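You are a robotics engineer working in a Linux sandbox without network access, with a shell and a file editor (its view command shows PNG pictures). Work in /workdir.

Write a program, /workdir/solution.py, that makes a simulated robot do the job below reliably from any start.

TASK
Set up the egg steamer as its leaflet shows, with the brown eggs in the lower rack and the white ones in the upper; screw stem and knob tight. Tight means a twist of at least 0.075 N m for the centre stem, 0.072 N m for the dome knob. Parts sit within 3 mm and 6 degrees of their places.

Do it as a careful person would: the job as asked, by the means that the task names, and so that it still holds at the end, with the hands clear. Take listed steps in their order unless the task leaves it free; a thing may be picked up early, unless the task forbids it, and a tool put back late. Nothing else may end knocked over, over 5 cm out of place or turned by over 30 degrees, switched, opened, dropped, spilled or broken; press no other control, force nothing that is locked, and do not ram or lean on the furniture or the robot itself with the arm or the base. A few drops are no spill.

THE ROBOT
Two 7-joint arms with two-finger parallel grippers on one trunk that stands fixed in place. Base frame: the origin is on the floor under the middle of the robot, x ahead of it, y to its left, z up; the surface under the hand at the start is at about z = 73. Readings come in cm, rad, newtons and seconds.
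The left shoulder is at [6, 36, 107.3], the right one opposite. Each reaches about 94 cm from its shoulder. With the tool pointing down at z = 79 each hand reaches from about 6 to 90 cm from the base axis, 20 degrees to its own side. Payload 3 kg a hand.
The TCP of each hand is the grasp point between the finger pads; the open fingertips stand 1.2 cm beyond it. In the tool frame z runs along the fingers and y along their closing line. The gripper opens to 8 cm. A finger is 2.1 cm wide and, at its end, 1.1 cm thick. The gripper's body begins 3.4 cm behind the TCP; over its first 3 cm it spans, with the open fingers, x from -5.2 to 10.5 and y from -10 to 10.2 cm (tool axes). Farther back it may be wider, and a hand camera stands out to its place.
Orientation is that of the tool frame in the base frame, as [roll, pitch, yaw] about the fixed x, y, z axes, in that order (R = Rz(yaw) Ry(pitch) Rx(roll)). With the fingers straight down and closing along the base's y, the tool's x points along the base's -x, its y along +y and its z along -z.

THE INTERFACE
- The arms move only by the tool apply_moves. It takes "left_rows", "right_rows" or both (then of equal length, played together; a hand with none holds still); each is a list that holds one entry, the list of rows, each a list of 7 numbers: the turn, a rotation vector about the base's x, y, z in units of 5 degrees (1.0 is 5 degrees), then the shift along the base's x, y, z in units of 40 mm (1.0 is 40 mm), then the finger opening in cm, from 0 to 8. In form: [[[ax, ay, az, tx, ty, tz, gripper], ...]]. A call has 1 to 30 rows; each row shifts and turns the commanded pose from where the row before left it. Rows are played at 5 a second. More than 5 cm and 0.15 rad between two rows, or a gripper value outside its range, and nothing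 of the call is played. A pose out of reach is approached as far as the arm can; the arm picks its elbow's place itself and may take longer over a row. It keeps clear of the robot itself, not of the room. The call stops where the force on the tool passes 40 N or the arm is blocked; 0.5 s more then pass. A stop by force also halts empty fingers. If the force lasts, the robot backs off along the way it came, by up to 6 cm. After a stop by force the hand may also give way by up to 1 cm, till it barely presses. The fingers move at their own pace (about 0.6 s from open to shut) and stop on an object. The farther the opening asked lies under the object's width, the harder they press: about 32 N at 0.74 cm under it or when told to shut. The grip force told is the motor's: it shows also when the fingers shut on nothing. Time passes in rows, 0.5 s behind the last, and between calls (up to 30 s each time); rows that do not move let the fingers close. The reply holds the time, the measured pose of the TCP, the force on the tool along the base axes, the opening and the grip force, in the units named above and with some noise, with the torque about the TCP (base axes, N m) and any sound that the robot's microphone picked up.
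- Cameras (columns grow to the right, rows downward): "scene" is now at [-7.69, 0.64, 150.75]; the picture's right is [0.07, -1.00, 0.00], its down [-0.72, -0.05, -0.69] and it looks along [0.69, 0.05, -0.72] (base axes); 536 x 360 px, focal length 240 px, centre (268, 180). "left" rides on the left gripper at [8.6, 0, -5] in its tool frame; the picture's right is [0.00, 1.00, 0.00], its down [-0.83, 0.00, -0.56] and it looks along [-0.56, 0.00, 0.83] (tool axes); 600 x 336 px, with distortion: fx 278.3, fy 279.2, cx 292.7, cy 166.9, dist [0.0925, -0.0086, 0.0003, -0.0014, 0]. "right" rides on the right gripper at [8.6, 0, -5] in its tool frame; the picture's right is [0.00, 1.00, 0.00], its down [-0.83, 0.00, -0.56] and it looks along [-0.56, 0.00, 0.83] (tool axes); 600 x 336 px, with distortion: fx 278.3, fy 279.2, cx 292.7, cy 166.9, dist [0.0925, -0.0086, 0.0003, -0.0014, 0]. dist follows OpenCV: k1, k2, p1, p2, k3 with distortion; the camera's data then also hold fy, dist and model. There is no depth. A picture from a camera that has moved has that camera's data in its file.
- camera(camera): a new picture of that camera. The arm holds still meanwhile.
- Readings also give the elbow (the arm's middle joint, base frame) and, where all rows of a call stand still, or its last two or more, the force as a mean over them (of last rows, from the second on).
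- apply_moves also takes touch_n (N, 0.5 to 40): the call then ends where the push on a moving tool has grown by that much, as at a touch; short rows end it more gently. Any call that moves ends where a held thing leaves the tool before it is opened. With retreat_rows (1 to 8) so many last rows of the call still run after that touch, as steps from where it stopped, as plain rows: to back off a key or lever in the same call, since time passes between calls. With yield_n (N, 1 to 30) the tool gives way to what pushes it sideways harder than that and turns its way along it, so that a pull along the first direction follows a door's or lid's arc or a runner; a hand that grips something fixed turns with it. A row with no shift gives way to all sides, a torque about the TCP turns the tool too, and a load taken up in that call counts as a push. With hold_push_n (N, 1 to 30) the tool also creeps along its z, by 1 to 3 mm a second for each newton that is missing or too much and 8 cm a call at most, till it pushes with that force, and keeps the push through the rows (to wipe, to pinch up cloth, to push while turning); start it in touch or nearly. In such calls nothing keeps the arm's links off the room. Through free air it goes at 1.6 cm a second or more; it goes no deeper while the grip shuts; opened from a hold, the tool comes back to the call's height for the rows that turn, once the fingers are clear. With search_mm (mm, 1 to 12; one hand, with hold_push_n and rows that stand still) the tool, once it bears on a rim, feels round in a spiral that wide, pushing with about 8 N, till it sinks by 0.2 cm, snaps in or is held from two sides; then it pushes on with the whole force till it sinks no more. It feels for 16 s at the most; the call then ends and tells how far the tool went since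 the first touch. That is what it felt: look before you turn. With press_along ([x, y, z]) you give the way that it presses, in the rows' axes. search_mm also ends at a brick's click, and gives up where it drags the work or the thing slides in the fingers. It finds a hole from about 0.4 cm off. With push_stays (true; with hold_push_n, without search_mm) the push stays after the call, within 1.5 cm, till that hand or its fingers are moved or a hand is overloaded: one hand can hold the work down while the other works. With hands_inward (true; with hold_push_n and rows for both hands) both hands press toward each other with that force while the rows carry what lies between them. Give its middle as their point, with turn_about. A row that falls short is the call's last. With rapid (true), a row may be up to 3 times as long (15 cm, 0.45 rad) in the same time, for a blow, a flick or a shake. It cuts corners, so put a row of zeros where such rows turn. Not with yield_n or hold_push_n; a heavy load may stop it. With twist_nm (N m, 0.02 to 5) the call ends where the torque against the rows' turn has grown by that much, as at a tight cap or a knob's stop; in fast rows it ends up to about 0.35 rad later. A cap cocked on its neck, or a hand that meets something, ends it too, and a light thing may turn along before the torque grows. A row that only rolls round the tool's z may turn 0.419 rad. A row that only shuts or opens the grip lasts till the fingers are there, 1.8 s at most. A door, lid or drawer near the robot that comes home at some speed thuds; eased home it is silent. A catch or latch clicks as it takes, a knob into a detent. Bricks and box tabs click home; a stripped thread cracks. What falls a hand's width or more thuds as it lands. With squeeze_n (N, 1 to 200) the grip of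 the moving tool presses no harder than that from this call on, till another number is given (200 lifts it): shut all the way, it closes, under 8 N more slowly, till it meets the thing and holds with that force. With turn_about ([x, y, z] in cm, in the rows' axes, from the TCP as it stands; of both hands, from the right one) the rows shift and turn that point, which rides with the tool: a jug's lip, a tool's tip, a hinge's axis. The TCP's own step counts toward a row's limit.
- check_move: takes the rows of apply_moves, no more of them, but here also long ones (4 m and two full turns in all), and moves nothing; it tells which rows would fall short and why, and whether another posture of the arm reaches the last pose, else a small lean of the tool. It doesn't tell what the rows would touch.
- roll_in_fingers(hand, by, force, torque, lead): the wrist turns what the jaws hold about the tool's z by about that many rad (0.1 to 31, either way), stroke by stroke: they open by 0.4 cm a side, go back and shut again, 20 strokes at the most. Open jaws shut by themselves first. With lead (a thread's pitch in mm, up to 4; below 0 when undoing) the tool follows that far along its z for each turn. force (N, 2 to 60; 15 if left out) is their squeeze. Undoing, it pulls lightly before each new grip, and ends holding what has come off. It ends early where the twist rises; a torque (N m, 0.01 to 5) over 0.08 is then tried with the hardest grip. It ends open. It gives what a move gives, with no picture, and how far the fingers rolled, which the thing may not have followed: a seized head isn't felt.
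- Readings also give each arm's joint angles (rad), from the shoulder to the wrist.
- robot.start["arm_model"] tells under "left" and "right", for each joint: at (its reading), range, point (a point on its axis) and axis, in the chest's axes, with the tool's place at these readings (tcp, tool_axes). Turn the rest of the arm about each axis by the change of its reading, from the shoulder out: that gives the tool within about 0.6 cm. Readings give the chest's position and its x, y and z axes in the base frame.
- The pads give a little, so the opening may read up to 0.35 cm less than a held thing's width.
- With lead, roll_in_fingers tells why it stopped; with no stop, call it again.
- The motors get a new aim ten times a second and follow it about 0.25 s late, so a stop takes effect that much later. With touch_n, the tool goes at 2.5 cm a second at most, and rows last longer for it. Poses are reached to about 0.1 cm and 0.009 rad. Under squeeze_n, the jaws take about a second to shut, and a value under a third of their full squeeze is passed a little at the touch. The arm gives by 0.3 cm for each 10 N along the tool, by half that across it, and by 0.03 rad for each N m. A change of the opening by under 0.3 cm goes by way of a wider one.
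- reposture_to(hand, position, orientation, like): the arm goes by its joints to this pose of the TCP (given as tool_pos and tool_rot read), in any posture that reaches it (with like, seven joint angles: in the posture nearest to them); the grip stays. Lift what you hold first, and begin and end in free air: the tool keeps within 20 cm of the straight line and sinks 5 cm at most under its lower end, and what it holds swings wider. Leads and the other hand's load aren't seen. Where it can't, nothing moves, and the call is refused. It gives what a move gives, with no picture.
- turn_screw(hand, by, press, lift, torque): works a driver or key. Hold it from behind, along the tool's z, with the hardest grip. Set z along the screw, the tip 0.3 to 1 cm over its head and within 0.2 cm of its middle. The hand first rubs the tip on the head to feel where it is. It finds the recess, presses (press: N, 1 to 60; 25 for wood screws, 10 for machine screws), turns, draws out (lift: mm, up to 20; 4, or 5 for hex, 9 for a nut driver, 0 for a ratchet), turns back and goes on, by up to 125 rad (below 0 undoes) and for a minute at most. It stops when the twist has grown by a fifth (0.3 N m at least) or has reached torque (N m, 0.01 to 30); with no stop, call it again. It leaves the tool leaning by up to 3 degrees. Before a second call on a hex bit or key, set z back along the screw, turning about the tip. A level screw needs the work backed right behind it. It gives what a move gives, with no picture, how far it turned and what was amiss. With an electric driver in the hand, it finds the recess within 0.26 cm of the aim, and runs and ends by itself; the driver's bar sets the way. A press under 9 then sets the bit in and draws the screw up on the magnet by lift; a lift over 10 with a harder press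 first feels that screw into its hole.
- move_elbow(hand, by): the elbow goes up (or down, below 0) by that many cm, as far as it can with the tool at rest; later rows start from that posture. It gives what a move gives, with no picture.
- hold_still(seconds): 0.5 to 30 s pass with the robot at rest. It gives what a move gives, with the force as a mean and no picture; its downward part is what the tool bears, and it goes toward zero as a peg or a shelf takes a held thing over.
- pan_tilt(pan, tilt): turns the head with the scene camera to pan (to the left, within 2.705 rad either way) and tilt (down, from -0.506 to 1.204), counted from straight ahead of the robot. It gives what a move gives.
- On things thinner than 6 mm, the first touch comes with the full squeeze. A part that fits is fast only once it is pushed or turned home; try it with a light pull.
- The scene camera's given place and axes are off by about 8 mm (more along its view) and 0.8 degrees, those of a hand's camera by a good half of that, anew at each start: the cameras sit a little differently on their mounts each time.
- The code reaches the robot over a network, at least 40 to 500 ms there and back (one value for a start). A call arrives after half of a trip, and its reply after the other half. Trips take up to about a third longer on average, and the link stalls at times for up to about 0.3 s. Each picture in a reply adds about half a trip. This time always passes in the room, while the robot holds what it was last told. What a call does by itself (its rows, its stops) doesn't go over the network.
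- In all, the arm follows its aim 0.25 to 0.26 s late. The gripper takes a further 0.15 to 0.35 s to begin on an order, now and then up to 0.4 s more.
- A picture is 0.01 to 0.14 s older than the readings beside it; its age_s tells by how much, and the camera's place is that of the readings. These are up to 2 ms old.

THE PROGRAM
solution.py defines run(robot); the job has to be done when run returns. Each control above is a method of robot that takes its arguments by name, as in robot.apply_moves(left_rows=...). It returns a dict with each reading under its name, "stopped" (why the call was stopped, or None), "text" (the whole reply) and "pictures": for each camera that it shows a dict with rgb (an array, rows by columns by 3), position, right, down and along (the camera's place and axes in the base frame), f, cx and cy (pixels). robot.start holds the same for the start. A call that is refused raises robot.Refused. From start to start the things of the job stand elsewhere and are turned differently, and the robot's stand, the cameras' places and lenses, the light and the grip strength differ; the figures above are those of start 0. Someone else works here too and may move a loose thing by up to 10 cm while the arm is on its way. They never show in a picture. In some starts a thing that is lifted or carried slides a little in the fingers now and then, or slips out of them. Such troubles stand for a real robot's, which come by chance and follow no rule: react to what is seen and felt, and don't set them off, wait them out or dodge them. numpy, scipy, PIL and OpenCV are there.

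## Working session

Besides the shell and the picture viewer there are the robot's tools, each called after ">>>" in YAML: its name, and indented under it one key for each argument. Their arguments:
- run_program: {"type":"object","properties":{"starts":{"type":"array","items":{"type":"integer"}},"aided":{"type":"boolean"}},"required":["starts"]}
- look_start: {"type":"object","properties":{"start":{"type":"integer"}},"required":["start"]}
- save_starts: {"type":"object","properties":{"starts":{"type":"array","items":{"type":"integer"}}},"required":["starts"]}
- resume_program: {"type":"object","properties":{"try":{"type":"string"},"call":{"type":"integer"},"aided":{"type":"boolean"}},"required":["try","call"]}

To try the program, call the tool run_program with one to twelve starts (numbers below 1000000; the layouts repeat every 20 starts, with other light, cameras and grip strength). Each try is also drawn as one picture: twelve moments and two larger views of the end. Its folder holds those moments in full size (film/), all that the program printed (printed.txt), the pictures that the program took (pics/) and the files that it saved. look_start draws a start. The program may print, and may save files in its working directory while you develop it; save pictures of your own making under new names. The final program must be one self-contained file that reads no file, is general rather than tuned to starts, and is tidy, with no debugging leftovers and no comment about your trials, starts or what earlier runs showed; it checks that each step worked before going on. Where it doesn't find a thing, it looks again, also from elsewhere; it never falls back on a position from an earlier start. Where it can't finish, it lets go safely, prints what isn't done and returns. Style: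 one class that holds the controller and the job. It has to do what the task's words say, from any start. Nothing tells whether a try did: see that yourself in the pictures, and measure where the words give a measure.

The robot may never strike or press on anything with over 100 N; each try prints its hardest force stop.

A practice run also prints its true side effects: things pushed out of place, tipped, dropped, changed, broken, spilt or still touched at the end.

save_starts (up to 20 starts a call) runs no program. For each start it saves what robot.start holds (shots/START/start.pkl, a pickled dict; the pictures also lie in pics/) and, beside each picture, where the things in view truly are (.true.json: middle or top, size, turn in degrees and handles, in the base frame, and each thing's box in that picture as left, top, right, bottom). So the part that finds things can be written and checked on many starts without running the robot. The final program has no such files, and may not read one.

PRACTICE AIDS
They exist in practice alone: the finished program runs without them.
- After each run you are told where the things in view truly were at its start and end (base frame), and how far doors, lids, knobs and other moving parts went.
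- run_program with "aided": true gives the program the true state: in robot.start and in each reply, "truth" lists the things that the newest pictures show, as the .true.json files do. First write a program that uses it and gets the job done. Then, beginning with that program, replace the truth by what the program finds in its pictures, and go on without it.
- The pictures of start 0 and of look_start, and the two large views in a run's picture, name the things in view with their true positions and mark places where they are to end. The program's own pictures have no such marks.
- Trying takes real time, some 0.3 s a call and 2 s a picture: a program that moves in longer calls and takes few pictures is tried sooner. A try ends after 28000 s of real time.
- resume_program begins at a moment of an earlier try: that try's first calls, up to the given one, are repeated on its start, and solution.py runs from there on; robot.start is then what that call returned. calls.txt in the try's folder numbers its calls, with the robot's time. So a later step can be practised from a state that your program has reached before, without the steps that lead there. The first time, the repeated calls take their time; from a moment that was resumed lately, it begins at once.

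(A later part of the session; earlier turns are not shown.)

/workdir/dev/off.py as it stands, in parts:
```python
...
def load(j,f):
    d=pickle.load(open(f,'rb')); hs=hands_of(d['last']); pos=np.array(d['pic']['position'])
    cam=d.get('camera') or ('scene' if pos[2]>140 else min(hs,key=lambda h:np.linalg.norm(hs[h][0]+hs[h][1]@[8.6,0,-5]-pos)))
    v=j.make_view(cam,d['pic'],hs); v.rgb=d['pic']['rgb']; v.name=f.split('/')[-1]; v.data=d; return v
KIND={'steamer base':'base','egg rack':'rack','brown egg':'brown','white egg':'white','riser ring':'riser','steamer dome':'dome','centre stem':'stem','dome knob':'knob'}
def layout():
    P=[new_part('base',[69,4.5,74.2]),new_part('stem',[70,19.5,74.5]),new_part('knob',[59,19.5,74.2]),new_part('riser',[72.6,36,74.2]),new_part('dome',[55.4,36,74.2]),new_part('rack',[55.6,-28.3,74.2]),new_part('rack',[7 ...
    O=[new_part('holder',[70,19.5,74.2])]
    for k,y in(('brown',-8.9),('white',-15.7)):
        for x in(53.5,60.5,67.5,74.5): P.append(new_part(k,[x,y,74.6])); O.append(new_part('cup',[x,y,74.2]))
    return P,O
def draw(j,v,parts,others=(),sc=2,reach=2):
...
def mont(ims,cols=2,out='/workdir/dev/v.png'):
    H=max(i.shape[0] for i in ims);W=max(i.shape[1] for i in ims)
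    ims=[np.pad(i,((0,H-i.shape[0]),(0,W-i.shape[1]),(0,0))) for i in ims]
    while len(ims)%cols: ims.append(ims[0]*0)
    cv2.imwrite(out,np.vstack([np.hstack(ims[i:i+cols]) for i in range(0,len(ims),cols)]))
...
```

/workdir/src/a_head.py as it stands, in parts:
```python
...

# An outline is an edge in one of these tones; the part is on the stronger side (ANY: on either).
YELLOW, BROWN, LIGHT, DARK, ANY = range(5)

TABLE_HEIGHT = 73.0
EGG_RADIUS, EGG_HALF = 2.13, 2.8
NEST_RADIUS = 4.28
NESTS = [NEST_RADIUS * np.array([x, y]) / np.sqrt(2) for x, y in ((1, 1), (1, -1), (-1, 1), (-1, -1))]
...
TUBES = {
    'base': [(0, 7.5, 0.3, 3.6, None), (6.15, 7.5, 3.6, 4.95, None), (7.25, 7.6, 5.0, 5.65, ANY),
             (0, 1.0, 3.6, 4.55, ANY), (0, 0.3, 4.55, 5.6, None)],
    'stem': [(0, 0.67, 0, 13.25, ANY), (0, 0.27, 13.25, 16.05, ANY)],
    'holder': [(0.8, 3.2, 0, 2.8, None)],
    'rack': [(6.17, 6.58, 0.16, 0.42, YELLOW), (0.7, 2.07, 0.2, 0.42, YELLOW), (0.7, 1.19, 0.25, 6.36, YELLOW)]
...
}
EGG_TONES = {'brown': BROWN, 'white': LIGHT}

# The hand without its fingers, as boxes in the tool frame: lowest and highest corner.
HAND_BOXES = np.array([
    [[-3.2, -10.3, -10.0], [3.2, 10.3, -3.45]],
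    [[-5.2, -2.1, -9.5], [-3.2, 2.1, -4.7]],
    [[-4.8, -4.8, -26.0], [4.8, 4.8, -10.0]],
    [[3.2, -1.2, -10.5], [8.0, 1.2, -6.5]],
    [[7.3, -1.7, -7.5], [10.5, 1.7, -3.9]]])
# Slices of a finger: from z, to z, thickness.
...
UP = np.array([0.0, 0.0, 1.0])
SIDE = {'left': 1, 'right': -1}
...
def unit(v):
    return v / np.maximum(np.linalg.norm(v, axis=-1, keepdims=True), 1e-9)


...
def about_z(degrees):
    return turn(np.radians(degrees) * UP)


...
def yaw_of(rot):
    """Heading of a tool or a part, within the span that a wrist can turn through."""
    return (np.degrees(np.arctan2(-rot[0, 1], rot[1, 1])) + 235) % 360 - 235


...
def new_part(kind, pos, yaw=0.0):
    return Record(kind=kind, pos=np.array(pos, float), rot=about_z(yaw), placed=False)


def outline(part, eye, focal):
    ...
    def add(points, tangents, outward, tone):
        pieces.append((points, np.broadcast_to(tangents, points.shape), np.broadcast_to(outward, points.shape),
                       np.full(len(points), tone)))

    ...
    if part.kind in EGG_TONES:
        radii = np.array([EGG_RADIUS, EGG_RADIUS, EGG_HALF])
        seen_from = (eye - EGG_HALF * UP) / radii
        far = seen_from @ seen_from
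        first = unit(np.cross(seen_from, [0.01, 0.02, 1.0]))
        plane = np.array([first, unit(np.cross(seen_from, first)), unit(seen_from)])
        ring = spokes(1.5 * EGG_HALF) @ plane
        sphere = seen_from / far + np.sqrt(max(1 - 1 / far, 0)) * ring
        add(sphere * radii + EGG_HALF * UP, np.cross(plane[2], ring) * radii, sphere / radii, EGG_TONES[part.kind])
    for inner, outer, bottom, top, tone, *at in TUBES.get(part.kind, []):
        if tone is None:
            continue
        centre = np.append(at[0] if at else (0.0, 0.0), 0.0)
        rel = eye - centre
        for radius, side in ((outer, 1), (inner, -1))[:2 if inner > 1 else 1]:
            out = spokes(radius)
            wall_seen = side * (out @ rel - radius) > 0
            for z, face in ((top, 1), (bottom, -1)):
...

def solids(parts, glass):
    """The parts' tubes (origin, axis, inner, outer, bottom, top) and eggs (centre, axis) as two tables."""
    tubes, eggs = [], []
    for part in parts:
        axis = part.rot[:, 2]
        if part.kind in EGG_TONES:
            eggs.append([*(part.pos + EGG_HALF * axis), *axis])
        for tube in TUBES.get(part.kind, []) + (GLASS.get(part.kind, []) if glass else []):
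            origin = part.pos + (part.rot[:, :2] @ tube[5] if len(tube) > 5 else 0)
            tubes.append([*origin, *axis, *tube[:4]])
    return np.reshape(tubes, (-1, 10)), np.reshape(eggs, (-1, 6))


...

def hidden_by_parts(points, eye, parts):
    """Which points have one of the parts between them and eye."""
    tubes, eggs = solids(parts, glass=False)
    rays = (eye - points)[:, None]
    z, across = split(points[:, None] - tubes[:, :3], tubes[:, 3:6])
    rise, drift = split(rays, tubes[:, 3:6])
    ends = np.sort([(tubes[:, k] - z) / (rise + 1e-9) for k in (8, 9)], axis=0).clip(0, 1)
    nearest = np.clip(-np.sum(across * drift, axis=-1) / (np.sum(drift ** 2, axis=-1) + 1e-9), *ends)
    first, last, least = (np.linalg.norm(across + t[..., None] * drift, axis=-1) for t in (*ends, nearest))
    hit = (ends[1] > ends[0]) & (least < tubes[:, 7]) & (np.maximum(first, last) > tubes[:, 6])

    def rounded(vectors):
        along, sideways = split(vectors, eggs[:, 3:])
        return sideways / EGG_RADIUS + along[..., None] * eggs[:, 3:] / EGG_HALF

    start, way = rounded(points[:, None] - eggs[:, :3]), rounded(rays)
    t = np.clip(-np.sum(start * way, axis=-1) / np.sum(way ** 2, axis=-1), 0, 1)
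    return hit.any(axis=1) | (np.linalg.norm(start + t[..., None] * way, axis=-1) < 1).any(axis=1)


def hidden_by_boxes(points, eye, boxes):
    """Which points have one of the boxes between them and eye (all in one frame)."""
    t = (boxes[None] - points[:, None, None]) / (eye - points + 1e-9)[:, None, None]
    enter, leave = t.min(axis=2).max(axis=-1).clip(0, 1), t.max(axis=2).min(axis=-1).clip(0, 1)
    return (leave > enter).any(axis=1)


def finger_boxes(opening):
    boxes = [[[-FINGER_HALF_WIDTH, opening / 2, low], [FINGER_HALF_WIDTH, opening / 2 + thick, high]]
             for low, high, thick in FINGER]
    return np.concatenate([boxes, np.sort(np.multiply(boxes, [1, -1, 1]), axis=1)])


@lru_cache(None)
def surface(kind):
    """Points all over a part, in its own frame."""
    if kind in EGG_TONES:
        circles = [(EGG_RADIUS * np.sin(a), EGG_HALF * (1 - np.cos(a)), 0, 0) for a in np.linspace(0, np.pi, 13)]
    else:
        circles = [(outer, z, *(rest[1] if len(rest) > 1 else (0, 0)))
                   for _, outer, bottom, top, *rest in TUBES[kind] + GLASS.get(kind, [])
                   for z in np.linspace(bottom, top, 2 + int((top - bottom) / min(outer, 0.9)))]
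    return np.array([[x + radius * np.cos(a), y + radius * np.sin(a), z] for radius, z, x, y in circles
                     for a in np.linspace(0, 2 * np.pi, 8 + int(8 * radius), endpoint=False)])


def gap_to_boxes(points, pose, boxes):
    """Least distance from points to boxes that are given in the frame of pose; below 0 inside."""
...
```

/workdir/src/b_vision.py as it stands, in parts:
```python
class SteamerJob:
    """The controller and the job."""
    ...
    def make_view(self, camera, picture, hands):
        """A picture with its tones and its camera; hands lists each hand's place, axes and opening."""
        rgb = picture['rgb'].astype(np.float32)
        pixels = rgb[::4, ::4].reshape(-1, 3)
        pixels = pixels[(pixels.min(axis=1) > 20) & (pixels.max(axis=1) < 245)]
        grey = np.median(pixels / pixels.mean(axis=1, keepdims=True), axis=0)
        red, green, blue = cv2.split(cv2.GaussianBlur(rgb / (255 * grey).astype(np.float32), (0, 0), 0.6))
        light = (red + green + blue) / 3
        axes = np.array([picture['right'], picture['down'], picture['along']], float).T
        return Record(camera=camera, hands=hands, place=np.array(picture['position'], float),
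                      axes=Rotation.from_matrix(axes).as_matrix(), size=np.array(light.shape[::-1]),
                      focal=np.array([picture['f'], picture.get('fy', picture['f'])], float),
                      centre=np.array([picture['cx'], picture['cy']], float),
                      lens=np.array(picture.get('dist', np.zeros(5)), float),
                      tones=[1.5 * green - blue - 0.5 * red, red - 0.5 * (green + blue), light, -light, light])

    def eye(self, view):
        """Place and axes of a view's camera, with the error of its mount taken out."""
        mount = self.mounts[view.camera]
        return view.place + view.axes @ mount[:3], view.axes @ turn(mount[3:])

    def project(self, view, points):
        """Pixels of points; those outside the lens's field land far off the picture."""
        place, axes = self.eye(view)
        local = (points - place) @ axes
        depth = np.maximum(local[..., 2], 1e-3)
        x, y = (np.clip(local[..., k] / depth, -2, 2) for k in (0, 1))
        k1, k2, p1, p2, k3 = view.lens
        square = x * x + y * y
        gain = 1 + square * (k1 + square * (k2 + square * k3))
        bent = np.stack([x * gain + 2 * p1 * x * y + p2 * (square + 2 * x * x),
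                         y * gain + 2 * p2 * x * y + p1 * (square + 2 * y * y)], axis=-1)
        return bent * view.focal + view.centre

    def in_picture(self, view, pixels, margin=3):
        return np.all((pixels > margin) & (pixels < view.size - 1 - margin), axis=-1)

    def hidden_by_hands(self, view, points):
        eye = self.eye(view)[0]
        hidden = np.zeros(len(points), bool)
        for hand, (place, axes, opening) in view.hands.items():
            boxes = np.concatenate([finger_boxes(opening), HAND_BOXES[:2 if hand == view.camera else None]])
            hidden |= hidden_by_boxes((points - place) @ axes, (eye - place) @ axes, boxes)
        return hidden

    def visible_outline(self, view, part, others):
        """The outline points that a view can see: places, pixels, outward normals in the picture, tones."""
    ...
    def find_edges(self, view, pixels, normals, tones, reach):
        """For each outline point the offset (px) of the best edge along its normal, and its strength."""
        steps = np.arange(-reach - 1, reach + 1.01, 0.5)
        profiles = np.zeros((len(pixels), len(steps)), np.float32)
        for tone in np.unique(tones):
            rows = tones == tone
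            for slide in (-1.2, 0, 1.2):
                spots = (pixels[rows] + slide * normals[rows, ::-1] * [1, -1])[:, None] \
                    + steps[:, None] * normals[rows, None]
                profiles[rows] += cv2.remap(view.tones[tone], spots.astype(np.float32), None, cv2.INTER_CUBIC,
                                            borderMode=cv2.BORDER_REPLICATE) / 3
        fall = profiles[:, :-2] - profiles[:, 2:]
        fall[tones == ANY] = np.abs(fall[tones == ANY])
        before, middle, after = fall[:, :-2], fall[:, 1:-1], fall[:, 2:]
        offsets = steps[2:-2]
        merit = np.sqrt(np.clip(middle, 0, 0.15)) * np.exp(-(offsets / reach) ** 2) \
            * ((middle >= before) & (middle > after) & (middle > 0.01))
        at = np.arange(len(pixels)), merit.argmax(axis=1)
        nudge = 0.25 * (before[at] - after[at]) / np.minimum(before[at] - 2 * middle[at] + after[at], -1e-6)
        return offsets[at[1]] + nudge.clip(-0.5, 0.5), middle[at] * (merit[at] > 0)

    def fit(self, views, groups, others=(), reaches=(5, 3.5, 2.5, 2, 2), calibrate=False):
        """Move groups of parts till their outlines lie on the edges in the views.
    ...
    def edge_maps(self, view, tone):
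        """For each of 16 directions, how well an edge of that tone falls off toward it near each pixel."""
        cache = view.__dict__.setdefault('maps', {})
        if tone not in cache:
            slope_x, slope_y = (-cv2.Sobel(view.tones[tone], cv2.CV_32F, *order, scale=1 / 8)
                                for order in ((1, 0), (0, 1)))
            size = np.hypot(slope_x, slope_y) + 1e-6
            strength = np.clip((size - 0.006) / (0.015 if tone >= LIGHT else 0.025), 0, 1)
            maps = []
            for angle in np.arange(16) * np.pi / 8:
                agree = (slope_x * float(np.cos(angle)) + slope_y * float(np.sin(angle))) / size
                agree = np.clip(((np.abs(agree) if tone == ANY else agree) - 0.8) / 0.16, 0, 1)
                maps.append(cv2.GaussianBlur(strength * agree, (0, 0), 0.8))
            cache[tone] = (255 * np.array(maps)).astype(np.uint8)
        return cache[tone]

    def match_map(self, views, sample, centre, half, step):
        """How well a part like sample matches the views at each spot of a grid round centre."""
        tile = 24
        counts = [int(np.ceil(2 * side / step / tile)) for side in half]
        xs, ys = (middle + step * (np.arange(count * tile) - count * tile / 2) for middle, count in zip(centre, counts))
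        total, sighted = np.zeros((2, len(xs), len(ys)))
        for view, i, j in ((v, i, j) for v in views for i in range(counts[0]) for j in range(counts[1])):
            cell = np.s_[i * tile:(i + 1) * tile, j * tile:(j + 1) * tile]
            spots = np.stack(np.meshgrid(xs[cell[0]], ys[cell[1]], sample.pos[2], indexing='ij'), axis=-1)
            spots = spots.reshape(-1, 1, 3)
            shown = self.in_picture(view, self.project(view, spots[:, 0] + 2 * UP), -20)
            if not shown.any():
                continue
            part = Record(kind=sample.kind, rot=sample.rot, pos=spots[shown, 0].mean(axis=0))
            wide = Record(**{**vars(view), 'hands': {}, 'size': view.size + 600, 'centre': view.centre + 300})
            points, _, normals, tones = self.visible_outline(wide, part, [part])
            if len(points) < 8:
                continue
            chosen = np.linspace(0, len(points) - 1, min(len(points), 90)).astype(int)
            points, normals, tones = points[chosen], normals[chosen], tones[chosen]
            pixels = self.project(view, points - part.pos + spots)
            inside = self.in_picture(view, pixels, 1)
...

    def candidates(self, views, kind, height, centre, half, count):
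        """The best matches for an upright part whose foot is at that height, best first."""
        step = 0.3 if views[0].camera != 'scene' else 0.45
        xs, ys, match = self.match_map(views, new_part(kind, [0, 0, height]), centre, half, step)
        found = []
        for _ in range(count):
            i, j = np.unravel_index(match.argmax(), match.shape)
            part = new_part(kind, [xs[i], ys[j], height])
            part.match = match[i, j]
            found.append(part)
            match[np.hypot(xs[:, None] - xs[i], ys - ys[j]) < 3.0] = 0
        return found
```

```bash
cd /workdir/dev && cat >> off.py <<'EOF'
def truth_parts(T):
    out=[]
    for t in T:
        k=KIND.get(t['name'])
        if k:
            p=new_part(k,t['centre'][:2]+[t['foot_top_z'][0]],t['yaw']+90); p.t=t; out.append(p)
    return out
def views_of(j,d): return [load(j,f) for f in sorted(glob.glob(f'/workdir/runs/{d}/v*.pkl'))]
def job():
    j=SteamerJob.__new__(SteamerJob); j.mounts={c:np.zeros(6) for c in('left','right','scene')}; j.parts=[]; j.floor=74.0; j.grip=None; j.base=None; return j
EOF
cat > t4.py <<'EOF'
from off import *
import collections
S=collections.defaultdict(list)
for s in (1,2,4,7,9,15):
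    j=job(); V=views_of(j,f'019_start{s}')
    for v in V:
        for p in truth_parts(v.data['truth']):
            if p.kind not in('brown','white','knob','dome'): continue
            c=p.pos+UP*{'knob':.8,'dome':7.7}.get(p.kind,3.2)
            if p.kind in('knob','dome'): c=c+1.4*unit((v.place-c)*[1,1,0])
            px=j.project(v,c)
            if not j.in_picture(v,px) or j.hidden_by_hands(v,c[None])[0]: continue
            x,y=np.rint(px).astype(int)
            y_,b_,l_=[np.median(v.tones[t][y-2:y+3,x-2:x+3]) for t in(YELLOW,BROWN,LIGHT)]
            S[p.kind].append((y_/l_,b_/l_,l_,l_/np.median(v.tones[LIGHT])))
for k,a in S.items(): print(k,len(a));print(np.percentile(a,[1,5,25,50,75,95,99],axis=0).T)
j=job(); V=views_of(j,'019_start9')
mont([draw(j,v,[],sc=.75) for v in V[:12]],cols=4)
EOF
python t4.py
```

```text
brown 232
[[0.103 0.116 0.135 0.148 0.163 0.176 0.186]
 [0.369 0.439 0.479 0.505 0.533 0.58  0.606]
 [0.368 0.405 0.468 0.527 0.591 0.7   0.778]
 [0.795 0.878 0.991 1.113 1.198 1.387 1.519]]
white 195
[[-0.029 -0.008  0.013  0.02   0.027  0.038  0.05 ]
 [-0.063 -0.031  0.025  0.039  0.051  0.077  0.108]
 [ 0.555  0.626  0.736  0.827  0.897  0.986  1.001]
 [ 1.171  1.343  1.576  1.748  1.834  1.944  2.146]]
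dome 30
[[-0.021 -0.016  0.092  0.278  0.651  0.74   0.756]
 [-0.027 -0.022  0.092  0.209  0.735  0.806  0.825]
 [ 0.298  0.325  0.39   0.514  0.662  0.865  0.906]
 [ 0.699  0.722  0.802  1.142  1.301  1.684  1.821]]
knob 48
[[-0.109 -0.068 -0.041 -0.02  -0.011  0.004  0.011]
 [-0.146 -0.133 -0.081 -0.042 -0.023  0.008  0.012]
 [ 0.059  0.071  0.105  0.165  0.293  0.438  0.514]
 [ 0.123  0.146  0.228  0.357  0.61   0.873  1.048]]
```

View /workdir/dev/v.png

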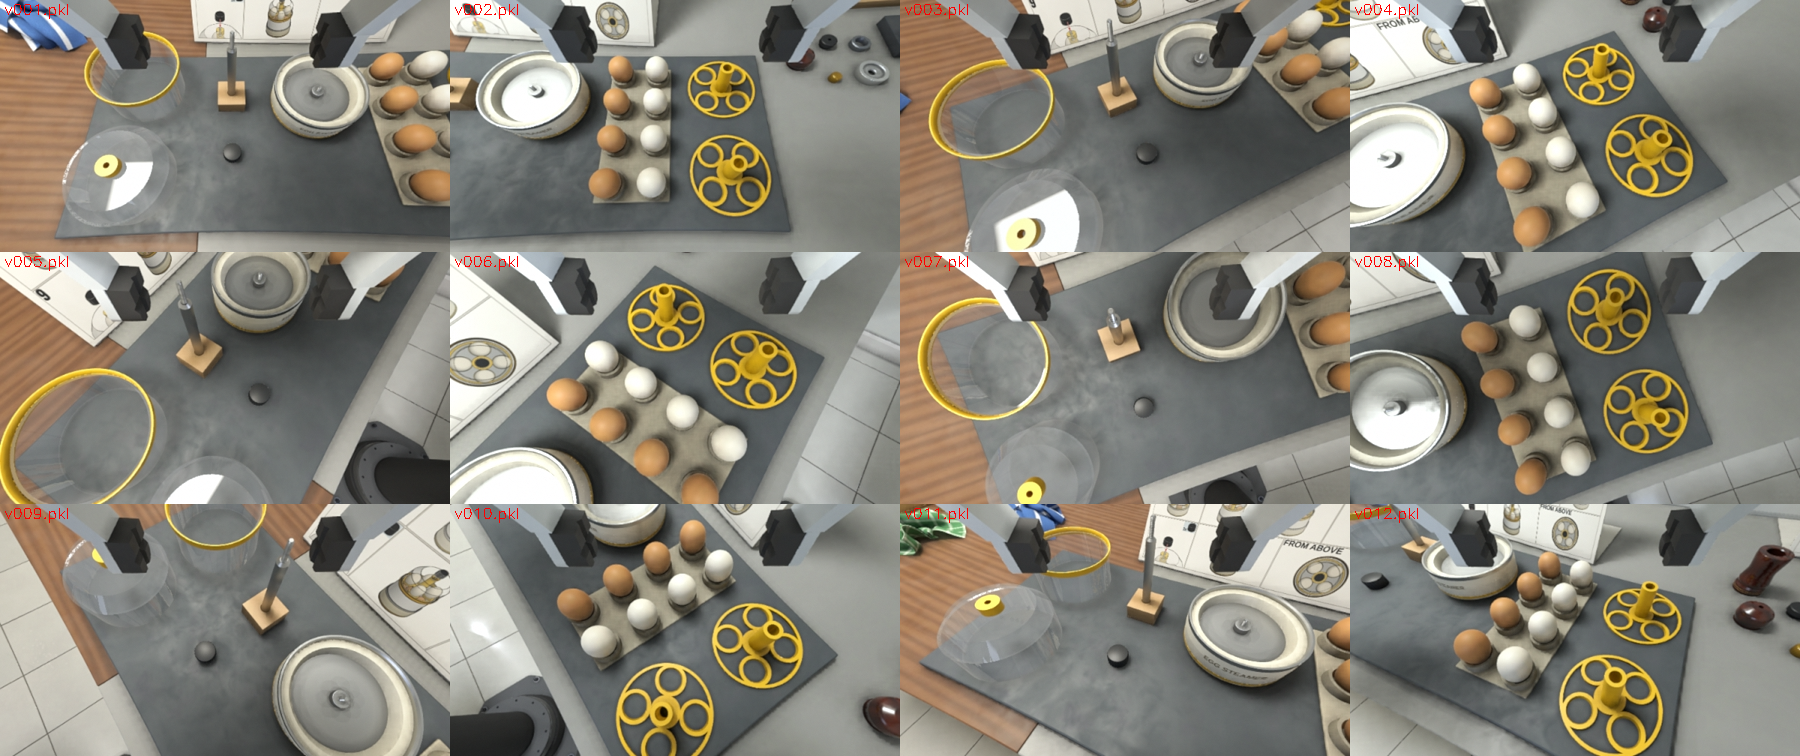

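```bash
cd /workdir && python - <<'EOF'
s=open('src/a_head.py').read()
s=s.replace("EGG_TONES = {'brown': BROWN, 'white': LIGHT}\n","""EGG_TONES = {'brown': BROWN, 'white': LIGHT}
# Colour in the middle of a part: height, then least and most yellowness, brownness and lightness.
COLOURS = {'brown': (3.0, (-0.05, 0.27, 0.15), (0.35, 0.8, 1.3)),
           'white': (3.0, (-0.12, -0.17, 0.42), (0.15, 0.22, 1.5)),
           'knob': (0.8, (-0.3, -0.35, 0.0), (0.15, 0.2, 0.45))}
# What belongs to the steamer: how many, footprint radius, height of the foot over the board where it waits.
STOCK = {'base': (1, 7.6, 0.0), 'riser': (1, 7.4, 0.0), 'rack': (2, 6.6, 0.0), 'dome': (1, 7.1, 0.0),
         'brown': (4, 2.1, 0.4), 'white': (4, 2.1, 0.4), 'stem': (1, 2.5, 0.3), 'knob': (1, 1.6, 0.0)}
""")
open('src/a_head.py','w').write(s)
s=open('src/b_vision.py').read()
i=s.index("    def candidates(")
s=s[:i]+'''    def colour_fits(self, views, part):
        if part.kind not in COLOURS:
            return True
        height, least, most = COLOURS[part.kind]
        middle, samples = part.pos + height * part.rot[:, 2], []
        for view in views:
            pixel = self.project(view, middle)
            if self.in_picture(view, pixel, 5) and not self.hidden_by_hands(view, middle[None])[0]:
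                column, row = np.rint(pixel).astype(int)
                yellow, brown, light = (np.percentile(tone[row - 4:row + 5, column - 4:column + 5], 35)
                                        for tone in view.tones[:3])
                samples.append([yellow / (light + 0.02), brown / (light + 0.02), light])
        return np.sum(np.all((np.reshape(samples, (-1, 3)) > least) & (np.reshape(samples, (-1, 3)) < most), axis=1)) \\
            > 0.45 * len(samples)

    def search(self, views, kind, known, count=1, centre=WORK_CENTRE, half=WORK_HALF, height=None, least=0.25):
        """The best matches for an upright part that stands clear of the known ones, best first."""
        _, radius, rise = STOCK[kind]
        height = self.floor + rise if height is None else height
        xs, ys, match = self.match_map(views, new_part(kind, [0, 0, height]), centre, half, 0.3)

        def rule_out(place, distance):
            match[np.hypot(xs[:, None] - place[0], ys - place[1]) < distance] = 0

        for other in known:
            if other.kind in STOCK:
                rule_out(other.pos, STOCK[other.kind][1] + radius - 1.5)
        found = []
        while len(found) < count and match.max() > least:
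            i, j = np.unravel_index(match.argmax(), match.shape)
            part = new_part(kind, [xs[i], ys[j], height])
            part.match = match[i, j]
            rule_out(part.pos, 1.5)
            if self.colour_fits(views, part):
                found.append(part)
                rule_out(part.pos, 2 * radius - 1.0)
                if kind == 'rack':
                    self.find_rack_yaw(views, part)
        return found

    def find_rack_yaw(self, views, rack):
        trials = [new_part('rack', rack.pos, yaw) for yaw in range(-45, 45, 15)]
        for trial in trials:
            self.fit(views[:2], [([trial], (0.3, 0.3, 0.3, 0.1, 0.1, 8))], reaches=(3, 2))
        best = max(trials, key=lambda trial: trial.share * trial.sighted)
        rack.rot = about_z(yaw_of(best.rot))

    def calibrate(self, views):
        """Find the error of one camera's mount from the large parts; returns the height of their feet."""
        marks = []
        for kind in ('base', 'riser', 'rack'):
            marks += self.search(views[:1], kind, marks, STOCK[kind][0], least=0.42)
        if not marks:
            return []
        groups = [([mark], (1, 1, 1, 0.01, 0.01, 5 * (mark.kind == 'rack'))) for mark in marks]
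        for count in range(1, len(views) + 1):
            self.fit(views[:count], groups, reaches=(6, 4, 2.5), calibrate=True)
        return marks

'''
s=s.replace("""            shown = self.in_picture(view, self.project(view, spots[:, 0] + 2 * UP), -20)
            if not shown.any():
                continue
""","""            shown = self.in_picture(view, self.project(view, spots[:, 0] + 2 * UP), -20)
            if not shown.any():
                continue
""")
open('src/b_vision.py','w').write(s)
s=open('src/a_head.py').read()
s=s.replace("TABLE_HEIGHT = 73.0\n","TABLE_HEIGHT = 73.0\nWORK_CENTRE, WORK_HALF = (64.0, 0.0), (25.0, 54.0)  # the part of the table that the hands can work on\n")
open('src/a_head.py','w').write(s)
EOF
cd dev && cat > t5.py <<'EOF'
from off import *
sel=eval(sys.argv[1])
for s in map(int,sys.argv[2:]):
    j=job(); V=views_of(j,f'019_start{s}'); T=truth_parts(sum([v.data['truth'] for v in V],[]))
    def err(p):
        q=min((q for q in T if q.kind==p.kind),key=lambda q:np.linalg.norm(q.pos-p.pos)); return p.pos-q.pos
    W={h:[[v for v in V if v.camera==h][i] for i in sel] for h in SIDE}
    t=time.time(); M=[]
    for h in SIDE:
        m=j.calibrate(W[h]); M+=m
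        print(s,h,j.mounts[h],[(p.kind,err(p).round(2).tolist(),round(float(p.share),2)) for p in m],'%.1fs'%(time.time()-t))
    j.floor=np.median([p.pos[2] for p in M])
    P=[]
    for p in sorted(M,key=lambda p:-p.sighted*p.share):
        if all(np.linalg.norm(p.pos-q.pos)>5 for q in P): P.append(p)
    S=[W[h][i] for h in SIDE for i in(0,2,-1)]
    for k in('dome','brown','white','stem','knob'):
        f=j.search(S,k,P,STOCK[k][0]+1,least=.1); print('  ',k,[(round(float(p.match),2),round(float(np.linalg.norm(err(p))),1)) for p in f],'%.1fs'%(time.time()-t)); P+=f[:STOCK[k][0]]
    O=[new_part('cup',p.pos-.4*UP) for p in P if p.kind in EGG_TONES]+[new_part('holder',p.pos-.3*UP) for p in P if p.kind=='stem']
    j.fit(W['left']+W['right'],[([p],(.3,.3,.1,.01,.01,3*(p.kind=='rack'))) for p in P],O,reaches=(3,2),calibrate=True)
    print('   final %.1fs'%(time.time()-t),j.mounts['left'],j.mounts['right'])
    print('  ',[(p.kind[:2],err(p).round(2).tolist(),round(float(p.share),2)) for p in P])
EOF
python t5.py "[0,1,2,3,4,5]" 1 2 15
```

```text
1 left [-0.173  0.09   0.22  -0.004 -0.008 -0.008] [('base', [0.01, 0.1, 0.1], 0.83), ('riser', [-0.13, 0.08, 0.18], 0.82)] 9.1s
1 right [-0.682  0.144 -0.95   0.005  0.002  0.01 ] [('base', [0.03, -0.04, 0.05], 0.77), ('rack', [0.06, 0.05, 0.05], 0.87), ('rack', [0.02, 0.04, 0.04], 0.87)] 20.5s
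   dome [(0.85, 0.1), (0.12, 23.3)] 24.1s
   brown [(0.72, 0.2), (0.71, 0.2), (0.7, 0.3), (0.7, 0.2), (0.21, 28.1)] 28.2s
   white [(0.81, 0.1), (0.73, 0.2), (0.68, 0.2), (0.65, 0.3), (0.48, 36.7)] 31.9s
   stem [(0.44, 19.1), (0.42, 0.1)] 38.7s
   knob [(0.66, 0.1), (0.65, 74.6)] 41.6s
   final 44.8s [-0.184  0.066  0.221 -0.004 -0.008 -0.007] [-0.735  0.087 -1.015  0.004  0.004  0.008]
   [('ra', [0.05, 0.02, 0.05], 0.87), ('ra', [0.03, 0.04, 0.06], 0.87), ('ba', [-0.01, 0.06, 0.05], 0.82), ('ri', [-0.12, 0.06, 0.17], 0.8), ('do', [-0.09, 0.03, 0.08], 0.98), ('br', [0.0, 0.01, 0.2], 0.96), ('br', [0.01, 0.04, 0.18], 0.94), ('br', [0.05, 0.06, 0.14], 0.93), ('br', [0.01, 0.05, 0.18], 0.95), ('wh', [0.02, -0.01, 0.28], 0.97), ('wh', [0.02, 0.02, 0.25], 0.92), ('wh', [0.03, 0.03, 0.23], 0.92), ('wh', [0.07, 0.06, 0.15], 0.93), ('st', [17.12, 8.34, 0.05], 0.44), ('kn', [-0.03, 0.05, 0.04], 0.83)]
2 left [ 0.207 -0.285  0.996 -0.004 -0.001 -0.009] [('base', [0.1, 0.04, 0.18], 0.83), ('riser', [-0.11, 0.04, 0.08], 0.83)] 6.4s
2 right [-0.183 -0.292  0.401  0.001  0.007 -0.   ] [('base', [-0.13, 0.02, -0.02], 0.8), ('rack', [-0.08, 0.07, 0.03], 0.87), ('rack', [-0.04, 0.04, 0.01], 0.86)] 16.3s
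   dome [(0.8, 0.1), (0.17, 20.8)] 20.0s
   brown [(0.7, 0.2), (0.69, 0.2), (0.69, 0.2), (0.67, 0.2), (0.19, 45.3)] 24.6s
   white [(0.86, 0.1), (0.75, 0.1), (0.69, 0.1), (0.62, 0.1), (0.33, 68.3)] 28.9s
   stem [(0.48, 0.0), (0.45, 34.2)] 35.1s
   knob [(0.71, 0.1), (0.59, 73.7)] 38.3s
   final 41.9s [ 0.256 -0.278  1.09  -0.003 -0.002 -0.   ] [-0.156 -0.312  0.36   0.     0.006  0.004]
   [('ra', [-0.09, 0.07, 0.02], 0.86), ('ra', [-0.11, 0.03, 0.03], 0.87), ('ba', [-0.03, 0.0, 0.04], 0.83), ('ri', [0.02, -0.02, 0.03], 0.81), ('do', [0.03, -0.04, 0.03], 0.88), ('br', [-0.01, 0.04, 0.09], 0.9), ('br', [-0.05, 0.08, 0.13], 0.93), ('br', [-0.04, 0.06, 0.12], 0.92), ('br', [-0.04, 0.06, 0.15], 0.92), ('wh', [-0.06, 0.05, 0.23], 0.96), ('wh', [-0.05, 0.04, 0.2], 0.9), ('wh', [-0.05, 0.03, 0.19], 0.9), ('wh', [-0.01, 0.02, 0.11], 0.93), ('st', [-0.02, 0.01, -0.02], 0.86), ('kn', [-0.01, -0.0, 0.06], 0.86)]
15 left [ 0.245 -0.357  0.49   0.    -0.008 -0.003] [('base', [0.0, -0.0, 0.09], 0.84), ('riser', [0.03, -0.01, 0.13], 0.79)] 7.0s
15 right [-0.069 -0.016 -0.725 -0.002 -0.004  0.001] [('base', [-0.07, -0.1, 0.03], 0.75), ('rack', [-0.04, 0.02, 0.05], 0.86), ('rack', [-0.09, -0.02, 0.07], 0.87)] 16.0s
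   dome [(0.78, 0.1), (0.17, 26.9)] 19.4s
   brown [(0.77, 0.2), (0.76, 0.3), (0.74, 0.2), (0.73, 0.1), (0.2, 45.3)] 23.4s
   white [(0.79, 0.2), (0.78, 0.2), (0.64, 0.2), (0.63, 0.3), (0.52, 35.3)] 27.6s
   stem [(0.46, 41.3), (0.46, 0.2)] 34.0s
   knob [(0.68, 0.2), (0.62, 73.1)] 36.5s
   final 39.3s [ 0.253 -0.391  0.51  -0.    -0.009 -0.001] [-0.092 -0.056 -0.783 -0.003 -0.003  0.003]
   [('ra', [-0.08, 0.02, 0.05], 0.86), ('ra', [-0.1, -0.05, 0.07], 0.86), ('ba', [-0.03, -0.04, 0.04], 0.81), ('ri', [0.04, -0.03, 0.11], 0.79), ('do', [0.06, 0.05, 0.05], 0.97), ('br', [-0.01, 0.05, 0.16], 0.95), ('br', [0.03, -0.03, 0.13], 0.97), ('br', [-0.03, 0.02, 0.16], 0.94), ('br', [-0.01, -0.03, 0.16], 0.94), ('wh', [-0.02, -0.0, 0.25], 0.94), ('wh', [-0.0, 0.01, 0.23], 0.87), ('wh', [0.05, -0.06, 0.15], 0.92), ('wh', [0.01, -0.08, 0.21], 0.88), ('st', [15.9, -38.23, 0.07], 0.42), ('kn', [-0.03, 0.07, 0.03], 0.9)]
```

```bash
cd /workdir/dev && cat > t6.py <<'EOF'
from off import *
j=job(); j.mounts=pickle.load(open('m0.pkl','rb'))
P,O=layout()
ims=[]
v=load(j,'../runs/004_start0/egg_side.pkl'); ims.append(draw(j,v,[p for p in P if p.kind in EGG_TONES],O,sc=4)[400:950,800:1700])
for n in ('e1','e2','e3'):
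    v=load(j,f'../runs/010_start0/{n}.pkl'); T=[p for p in truth_parts(v.data['reply']['truth']) if p.kind=='brown']
    pl=v.hands[v.camera][0]; e=min(T,key=lambda p:np.linalg.norm(p.pos-pl)); print(e.t, pl)
    ims.append(draw(j,v,[e],[],sc=2.5,reach=5)[:550,300:1200])
mont(ims)
EOF
python t6.py
```

```text
{'name': 'brown egg', 'centre': [72.0, 7.5, 82.0], 'size': [4.2, 4.2, 5.6], 'yaw': 155.0, 'tilt': 0, 'foot_top_z': [79.3, 84.8]} [72.05  7.67 82.42]
{'name': 'brown egg', 'centre': [72.0, 1.5, 82.2], 'size': [4.2, 4.2, 5.6], 'yaw': -65.0, 'tilt': 2, 'foot_top_z': [79.3, 85.0]} [72.09  1.39 82.49]
{'name': 'brown egg', 'centre': [66.1, 7.4, 82.2], 'size': [4.2, 4.2, 5.6], 'yaw': -135.0, 'tilt': 1, 'foot_top_z': [79.4, 85.0]} [65.94  7.59 82.52]
```

View /workdir/dev/v.png

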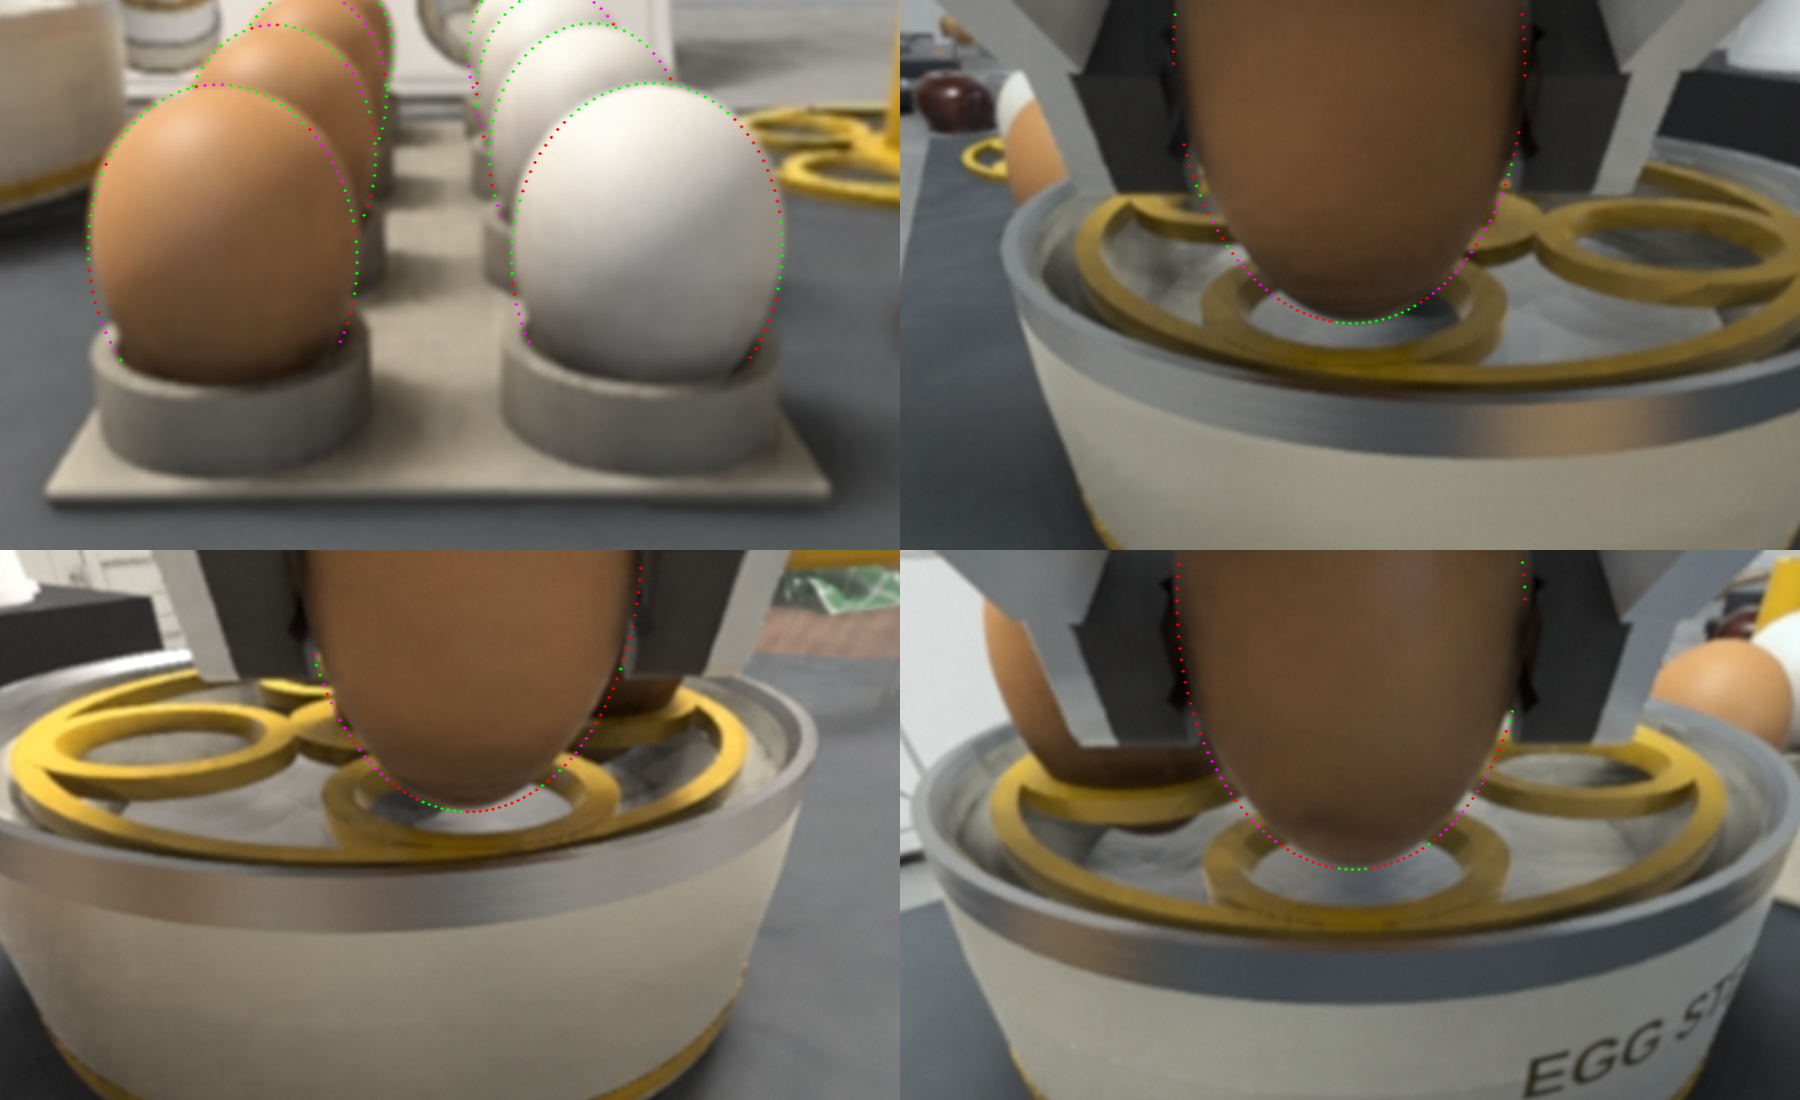

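```bash
cd /workdir && python - <<'EOF'
s=open('src/a_head.py').read()
s=s.replace("""# An outline is an edge in one of these tones; the part is on the stronger side (ANY: on either).
YELLOW, BROWN, LIGHT, DARK, ANY = range(5)
""","""# An outline is an edge in one of these tones, with the part on the stronger side.
YELLOW, BROWN, LIGHT, DARK, WHITE, ANY = range(6)
REVERSED = np.array([0, 0.4, 0, 0, 0.3, 1])  # how much an edge of the opposite sense counts
""")
s=s.replace("EGG_RADIUS, EGG_HALF = 2.13, 2.8","EGG_RADIUS, EGG_HALF, EGG_TAPER = 2.1, 2.8, 0.1")
s=s.replace("'white': LIGHT}","'white': WHITE}")
s=s.replace("""        add(sphere * radii + EGG_HALF * UP, np.cross(plane[2], ring) * radii, sphere / radii, EGG_TONES[part.kind])
""","""        shell = sphere * radii * (1 + EGG_TAPER * sphere[:, 2:] * [1, 1, 0])
        add(shell + EGG_HALF * UP, np.roll(shell, 1, axis=0) - np.roll(shell, -1, axis=0), sphere / radii,
            EGG_TONES[part.kind])
""")
s=s.replace("circles = [(EGG_RADIUS * np.sin(a), EGG_HALF * (1 - np.cos(a)), 0, 0) for a in np.linspace(0, np.pi, 13)]","""circles = [(EGG_RADIUS * np.sin(a) * (1 + EGG_TAPER * np.cos(a)), EGG_HALF * (1 + np.cos(a)), 0, 0)
                   for a in np.linspace(0, np.pi, 13)]""")
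old=s[s.index("def hidden_by_parts"):s.index("def hidden_by_boxes")]
new='''def hidden_by_parts(points, eye, parts):
    """Which points have one of the parts between them and eye."""
    hidden = np.zeros(len(points), bool)
    for part in parts:
        middle, radius = bounding_ball(part.kind)
        to_middle = part.pos + middle * part.rot[:, 2] - eye
        ends = points - eye
        t = np.clip(ends @ to_middle / np.sum(ends ** 2, axis=1), 0, 1)
        near = np.flatnonzero(~hidden & (np.sum((t[:, None] * ends - to_middle) ** 2, axis=1) < radius ** 2))
        if not len(near):
            continue
        start, way = (points[near] - part.pos) @ part.rot, -ends[near] @ part.rot
        if part.kind in EGG_TONES:
            radii = np.array([EGG_RADIUS, EGG_RADIUS, EGG_HALF])
            start, way = (start - EGG_HALF * UP) / radii, way / radii
            closest = start + np.clip(-np.sum(start * way, axis=1) / np.sum(way ** 2, axis=1), 0, 1)[:, None] * way
            closest[:, :2] /= 1 + EGG_TAPER * closest[:, 2:].clip(-1, 1)
            hidden[near] = np.sum(closest ** 2, axis=1) < 1
            continue
        inner, outer, bottom, top, x, y = tube_table(part.kind)
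        x, y = start[:, :1] - x, start[:, 1:2] - y
        square, cross = np.sum(way[:, :2] ** 2, axis=1, keepdims=True) + 1e-9, x * way[:, :1] + y * way[:, 1:2]
        low, high = (((z - start[:, 2:]) / (way[:, 2:] + 1e-9)).clip(0, 1) for z in (bottom, top))
        nearest = np.clip(-cross / square, np.minimum(low, high), np.maximum(low, high))
        first, last, least = (x * x + y * y + t * (2 * cross + t * square) for t in (low, high, nearest))
        hidden[near] = np.any((low != high) & (least < outer ** 2) & (np.maximum(first, last) > inner ** 2), axis=1)
    return hidden


'''
s=s.replace(old,new)
old=s[s.index("def solids("):s.index("def hidden_by_parts")]
s=s.replace(old,'''@lru_cache(None)
def tube_table(kind):
    """Inner and outer radius, bottom, top, x and y of a part's tubes."""
    return np.array([[*tube[:4], *(tube[5] if len(tube) > 5 else (0, 0))] for tube in TUBES[kind]]).T


@lru_cache(None)
def bounding_ball(kind):
    """Height of the middle and radius of a ball round a part."""
    middle = surface(kind)[:, 2].max() / 2
    return middle, np.linalg.norm(surface(kind) - middle * UP, axis=1).max() + 0.1


''')
old=s[s.index("def hidden_by_boxes"):s.index("def finger_boxes")]
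s=s.replace(old,'''def hidden_by_boxes(points, eye, boxes):
    """Which points have one of the boxes between them and eye (all in one frame)."""
    enter, leave = 0.0, 1.0
    for k in range(3):
        low, high = ((side[:, k] - eye[k]) / (points[:, k:k + 1] - eye[k] + 1e-9) for side in boxes.transpose(1, 0, 2))
        enter, leave = np.maximum(enter, np.minimum(low, high)), np.minimum(leave, np.maximum(low, high))
    return (leave > enter).any(axis=1)


''')
open('src/a_head.py','w').write(s)
s=open('src/b_vision.py').read()
s=s.replace("light, -light, light])","light, -light, light, light])")
s=s.replace("        fall[tones == ANY] = np.abs(fall[tones == ANY])\n","        fall = np.maximum(fall, -fall * REVERSED[tones, None])\n")
s=s.replace("""        cache = view.__dict__.setdefault('maps', {})
        if tone not in cache:""","""        cache = view.maps
        if tone not in cache:""")
s=s.replace("return Record(camera=camera, hands=hands,","return Record(camera=camera, hands=hands, maps={},")
open('src/b_vision.py','w').write(s)
EOF
cd dev && cat > t7.py <<'EOF'
import off
from off import *
j=job(); j.mounts=pickle.load(open('m0.pkl','rb'))
fs=sorted(glob.glob('../runs/005_start0/c[lr]?.pkl'))+[f for f in sorted(glob.glob('../runs/004_start0/*.pkl')) if 'grip' not in f]
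V=[load(j,f) for f in fs]
for R,k in [(2.1,0),(2.1,.06),(2.1,.1),(2.1,.14),(2.08,.12),(2.12,.12),(2.14,.12),(2.12,.16)]:
    off.EGG_RADIUS,off.EGG_TAPER=R,k
    P,O=layout(); G=[];W=[]
    for v in V:
        for p in P:
            if p.kind not in EGG_TONES: continue
            pts,px,n,t=j.visible_outline(v,p,P+O)
            if len(pts): g,s=j.find_edges(v,px,n,t,3); G+=list(g[s>.03])
    G=np.array(G); print(R,k,len(G),np.mean(abs(G)<.5).round(3),np.median(G).round(2),np.median(abs(G)).round(3))
EOF
python t7.py; python -m cProfile -s tottime t5.py "[0,1,2,3,4,5]" 1 | head -32
```

```text
2.1 0 3822 0.335 0.55 0.731
2.1 0.06 3833 0.559 0.24 0.441
2.1 0.1 3830 0.566 0.04 0.435
2.1 0.14 3824 0.457 -0.15 0.551
2.08 0.12 3827 0.519 0.14 0.477
2.12 0.12 3821 0.489 -0.27 0.514
2.14 0.12 3828 0.432 -0.48 0.575
2.12 0.16 3820 0.348 -0.48 0.684
1 left [-0.173  0.09   0.22  -0.004 -0.008 -0.008] [('base', [0.01, 0.1, 0.1], 0.83), ('riser', [-0.13, 0.08, 0.18], 0.82)] 5.9s
1 right [-0.682  0.145 -0.95   0.005  0.002  0.01 ] [('base', [0.03, -0.04, 0.05], 0.77), ('rack', [0.06, 0.05, 0.05], 0.87), ('rack', [0.02, 0.04, 0.04], 0.87)] 15.3s
   dome [(0.85, 0.1), (0.12, 23.3)] 19.8s
   brown [(0.8, 0.1), (0.74, 0.2), (0.72, 0.2), (0.71, 0.1), (0.2, 28.1)] 24.7s
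   white [(0.87, 0.1), (0.73, 0.2), (0.71, 0.2), (0.67, 0.1), (0.46, 36.7)] 29.5s
   stem [(0.44, 19.1), (0.42, 0.1)] 36.5s
   knob [(0.67, 0.1), (0.65, 74.6)] 40.2s
   final 43.5s [-0.179  0.078  0.201 -0.004 -0.008 -0.007] [-0.743  0.11  -0.998  0.004  0.004  0.008]
   [('ra', [0.07, 0.02, 0.06], 0.87), ('ra', [0.04, 0.05, 0.07], 0.88), ('ba', [-0.01, 0.04, 0.06], 0.82), ('ri', [-0.11, 0.06, 0.18], 0.81), ('do', [-0.08, 0.04, 0.09], 0.98), ('br', [0.01, -0.02, 0.09], 0.98), ('br', [0.0, 0.01, 0.08], 1.0), ('br', [-0.0, 0.04, 0.07], 1.0), ('br', [0.0, 0.04, 0.07], 0.99), ('wh', [0.03, -0.01, 0.11], 0.97), ('wh', [0.02, 0.0, 0.11], 0.94), ('wh', [0.01, 0.01, 0.12], 0.95), ('wh', [0.01, 0.03, 0.1], 0.98), ('st', [17.13, 8.34, 0.05], 0.46), ('kn', [-0.03, 0.05, 0.05], 0.84)]
         5572589 function calls (5557881 primitive calls) in 44.644 seconds

   Ordered by: internal time

   ncalls  tottime  percall  cumtime  percall filename:lineno(function)
    17802    8.077    0.000   11.545    0.001 src:290(project)
       11    7.540    0.685   34.319    3.120 src:420(match_map)
    87424    3.537    0.000    3.537    0.000 {method 'reduce' of 'numpy.ufunc' objects}
     3216    1.905    0.001    8.714    0.003 src:123(outline)
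     9609    1.332    0.000    3.993    0.000 src:303(in_picture)
     3216    1.259    0.000    2.583    0.001 src:188(hidden_by_parts)
    30837    1.054    0.000    1.054    0.000 src:76(turn)
    23288    1.040    0.000    3.325    0.000 numeric.py:1556(cross)
    59000    1.012    0.000    1.400    0.000 _stride_tricks_impl.py:340(_broadcast_to)
    68727    0.990    0.000    0.990    0.000 _methods.py:98(_clip)
    32824    0.928    0.000    1.007    0.000 shape_base.py:380(stack)
   146808    0.862    0.000    1.287    0.000 numeric.py:1420(normalize_axis_tuple)
     2800    0.788    0.000    1.473    0.001 src:404(edge_maps)
     3216    0.757    0.000   16.633    0.005 src:314(visible_outline)
      571    0.754    0.001    1.156    0.002 src:330(find_edges)
    53406    0.683    0.000    1.669    0.000 src:295(<genexpr>)
    72381    0.652    0.000    2.213    0.000 numeric.py:1482(moveaxis)
       25    0.640    0.026    8.911    0.356 src:351(fit)
```

```bash
cd /workdir && sed -i 's/EGG_RADIUS, EGG_HALF, EGG_TAPER = 2.1, 2.8, 0.1/EGG_RADIUS, EGG_HALF, EGG_TAPER = 2.1, 2.8, 0.085/' src/a_head.py && python - <<'EOF'
s=open('/workdir/src/b_vision.py').read()
s=s.replace("""        return np.all((pixels > margin) & (pixels < view.size - 1 - margin), axis=-1)""","""        column, row = pixels[..., 0], pixels[..., 1]
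        return (column > margin) & (row > margin) & (column < view.size[0] - 1 - margin) \\
            & (row < view.size[1] - 1 - margin)""")
s=s.replace("""        local = (points - place) @ axes
        depth = np.maximum(local[..., 2], 1e-3)
        x, y = (np.clip(local[..., k] / depth, -2, 2) for k in (0, 1))
""","""        x, y, depth = axes.T @ np.reshape(points - place, (-1, 3)).T
        x, y = (np.clip(side / np.maximum(depth, 1e-3), -2, 2) for side in (x, y))
""")
s=s.replace("""        return bent * view.focal + view.centre""","""        return np.reshape(bent.T * view.focal + view.centre, (*np.shape(points)[:-1], 2))""")
s=s.replace("""        bent = np.stack([x * gain + 2 * p1 * x * y + p2 * (square + 2 * x * x),
                         y * gain + 2 * p2 * x * y + p1 * (square + 2 * y * y)], axis=-1)""","""        gain += 2 * (p1 * y + p2 * x)
        bent = np.array([x * gain + p2 * square, y * gain + p1 * square])""")
open('/workdir/src/b_vision.py','w').write(s)
EOF
cd dev && cat > t8.py <<'EOF'
from off import *
ims=[]
for s in (1,2,7):
    j=job(); V=views_of(j,f'019_start{s}')
    for h in SIDE:
        W=[v for v in V if v.camera==h]; M=j.calibrate(W[:6]); b=[p for p in M if p.kind=='base'][0]
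        for v in W[5:]:
            a=np.radians(np.arange(90,270,.5)); z=np.arange(5.5,.5,-.07)
            P=b.pos+np.stack(np.broadcast_arrays(7.5*np.cos(a)[None],7.5*np.sin(a)[None],z[:,None]),-1)
            im=cv2.remap(v.rgb[:,:,::-1].copy(),j.project(v,P).astype(np.float32),None,cv2.INTER_CUBIC); im[:6,180]=(0,0,255)
            ims.append(im)
mont(ims,cols=4)
EOF
python t8.py
```

```text
(no output)
```

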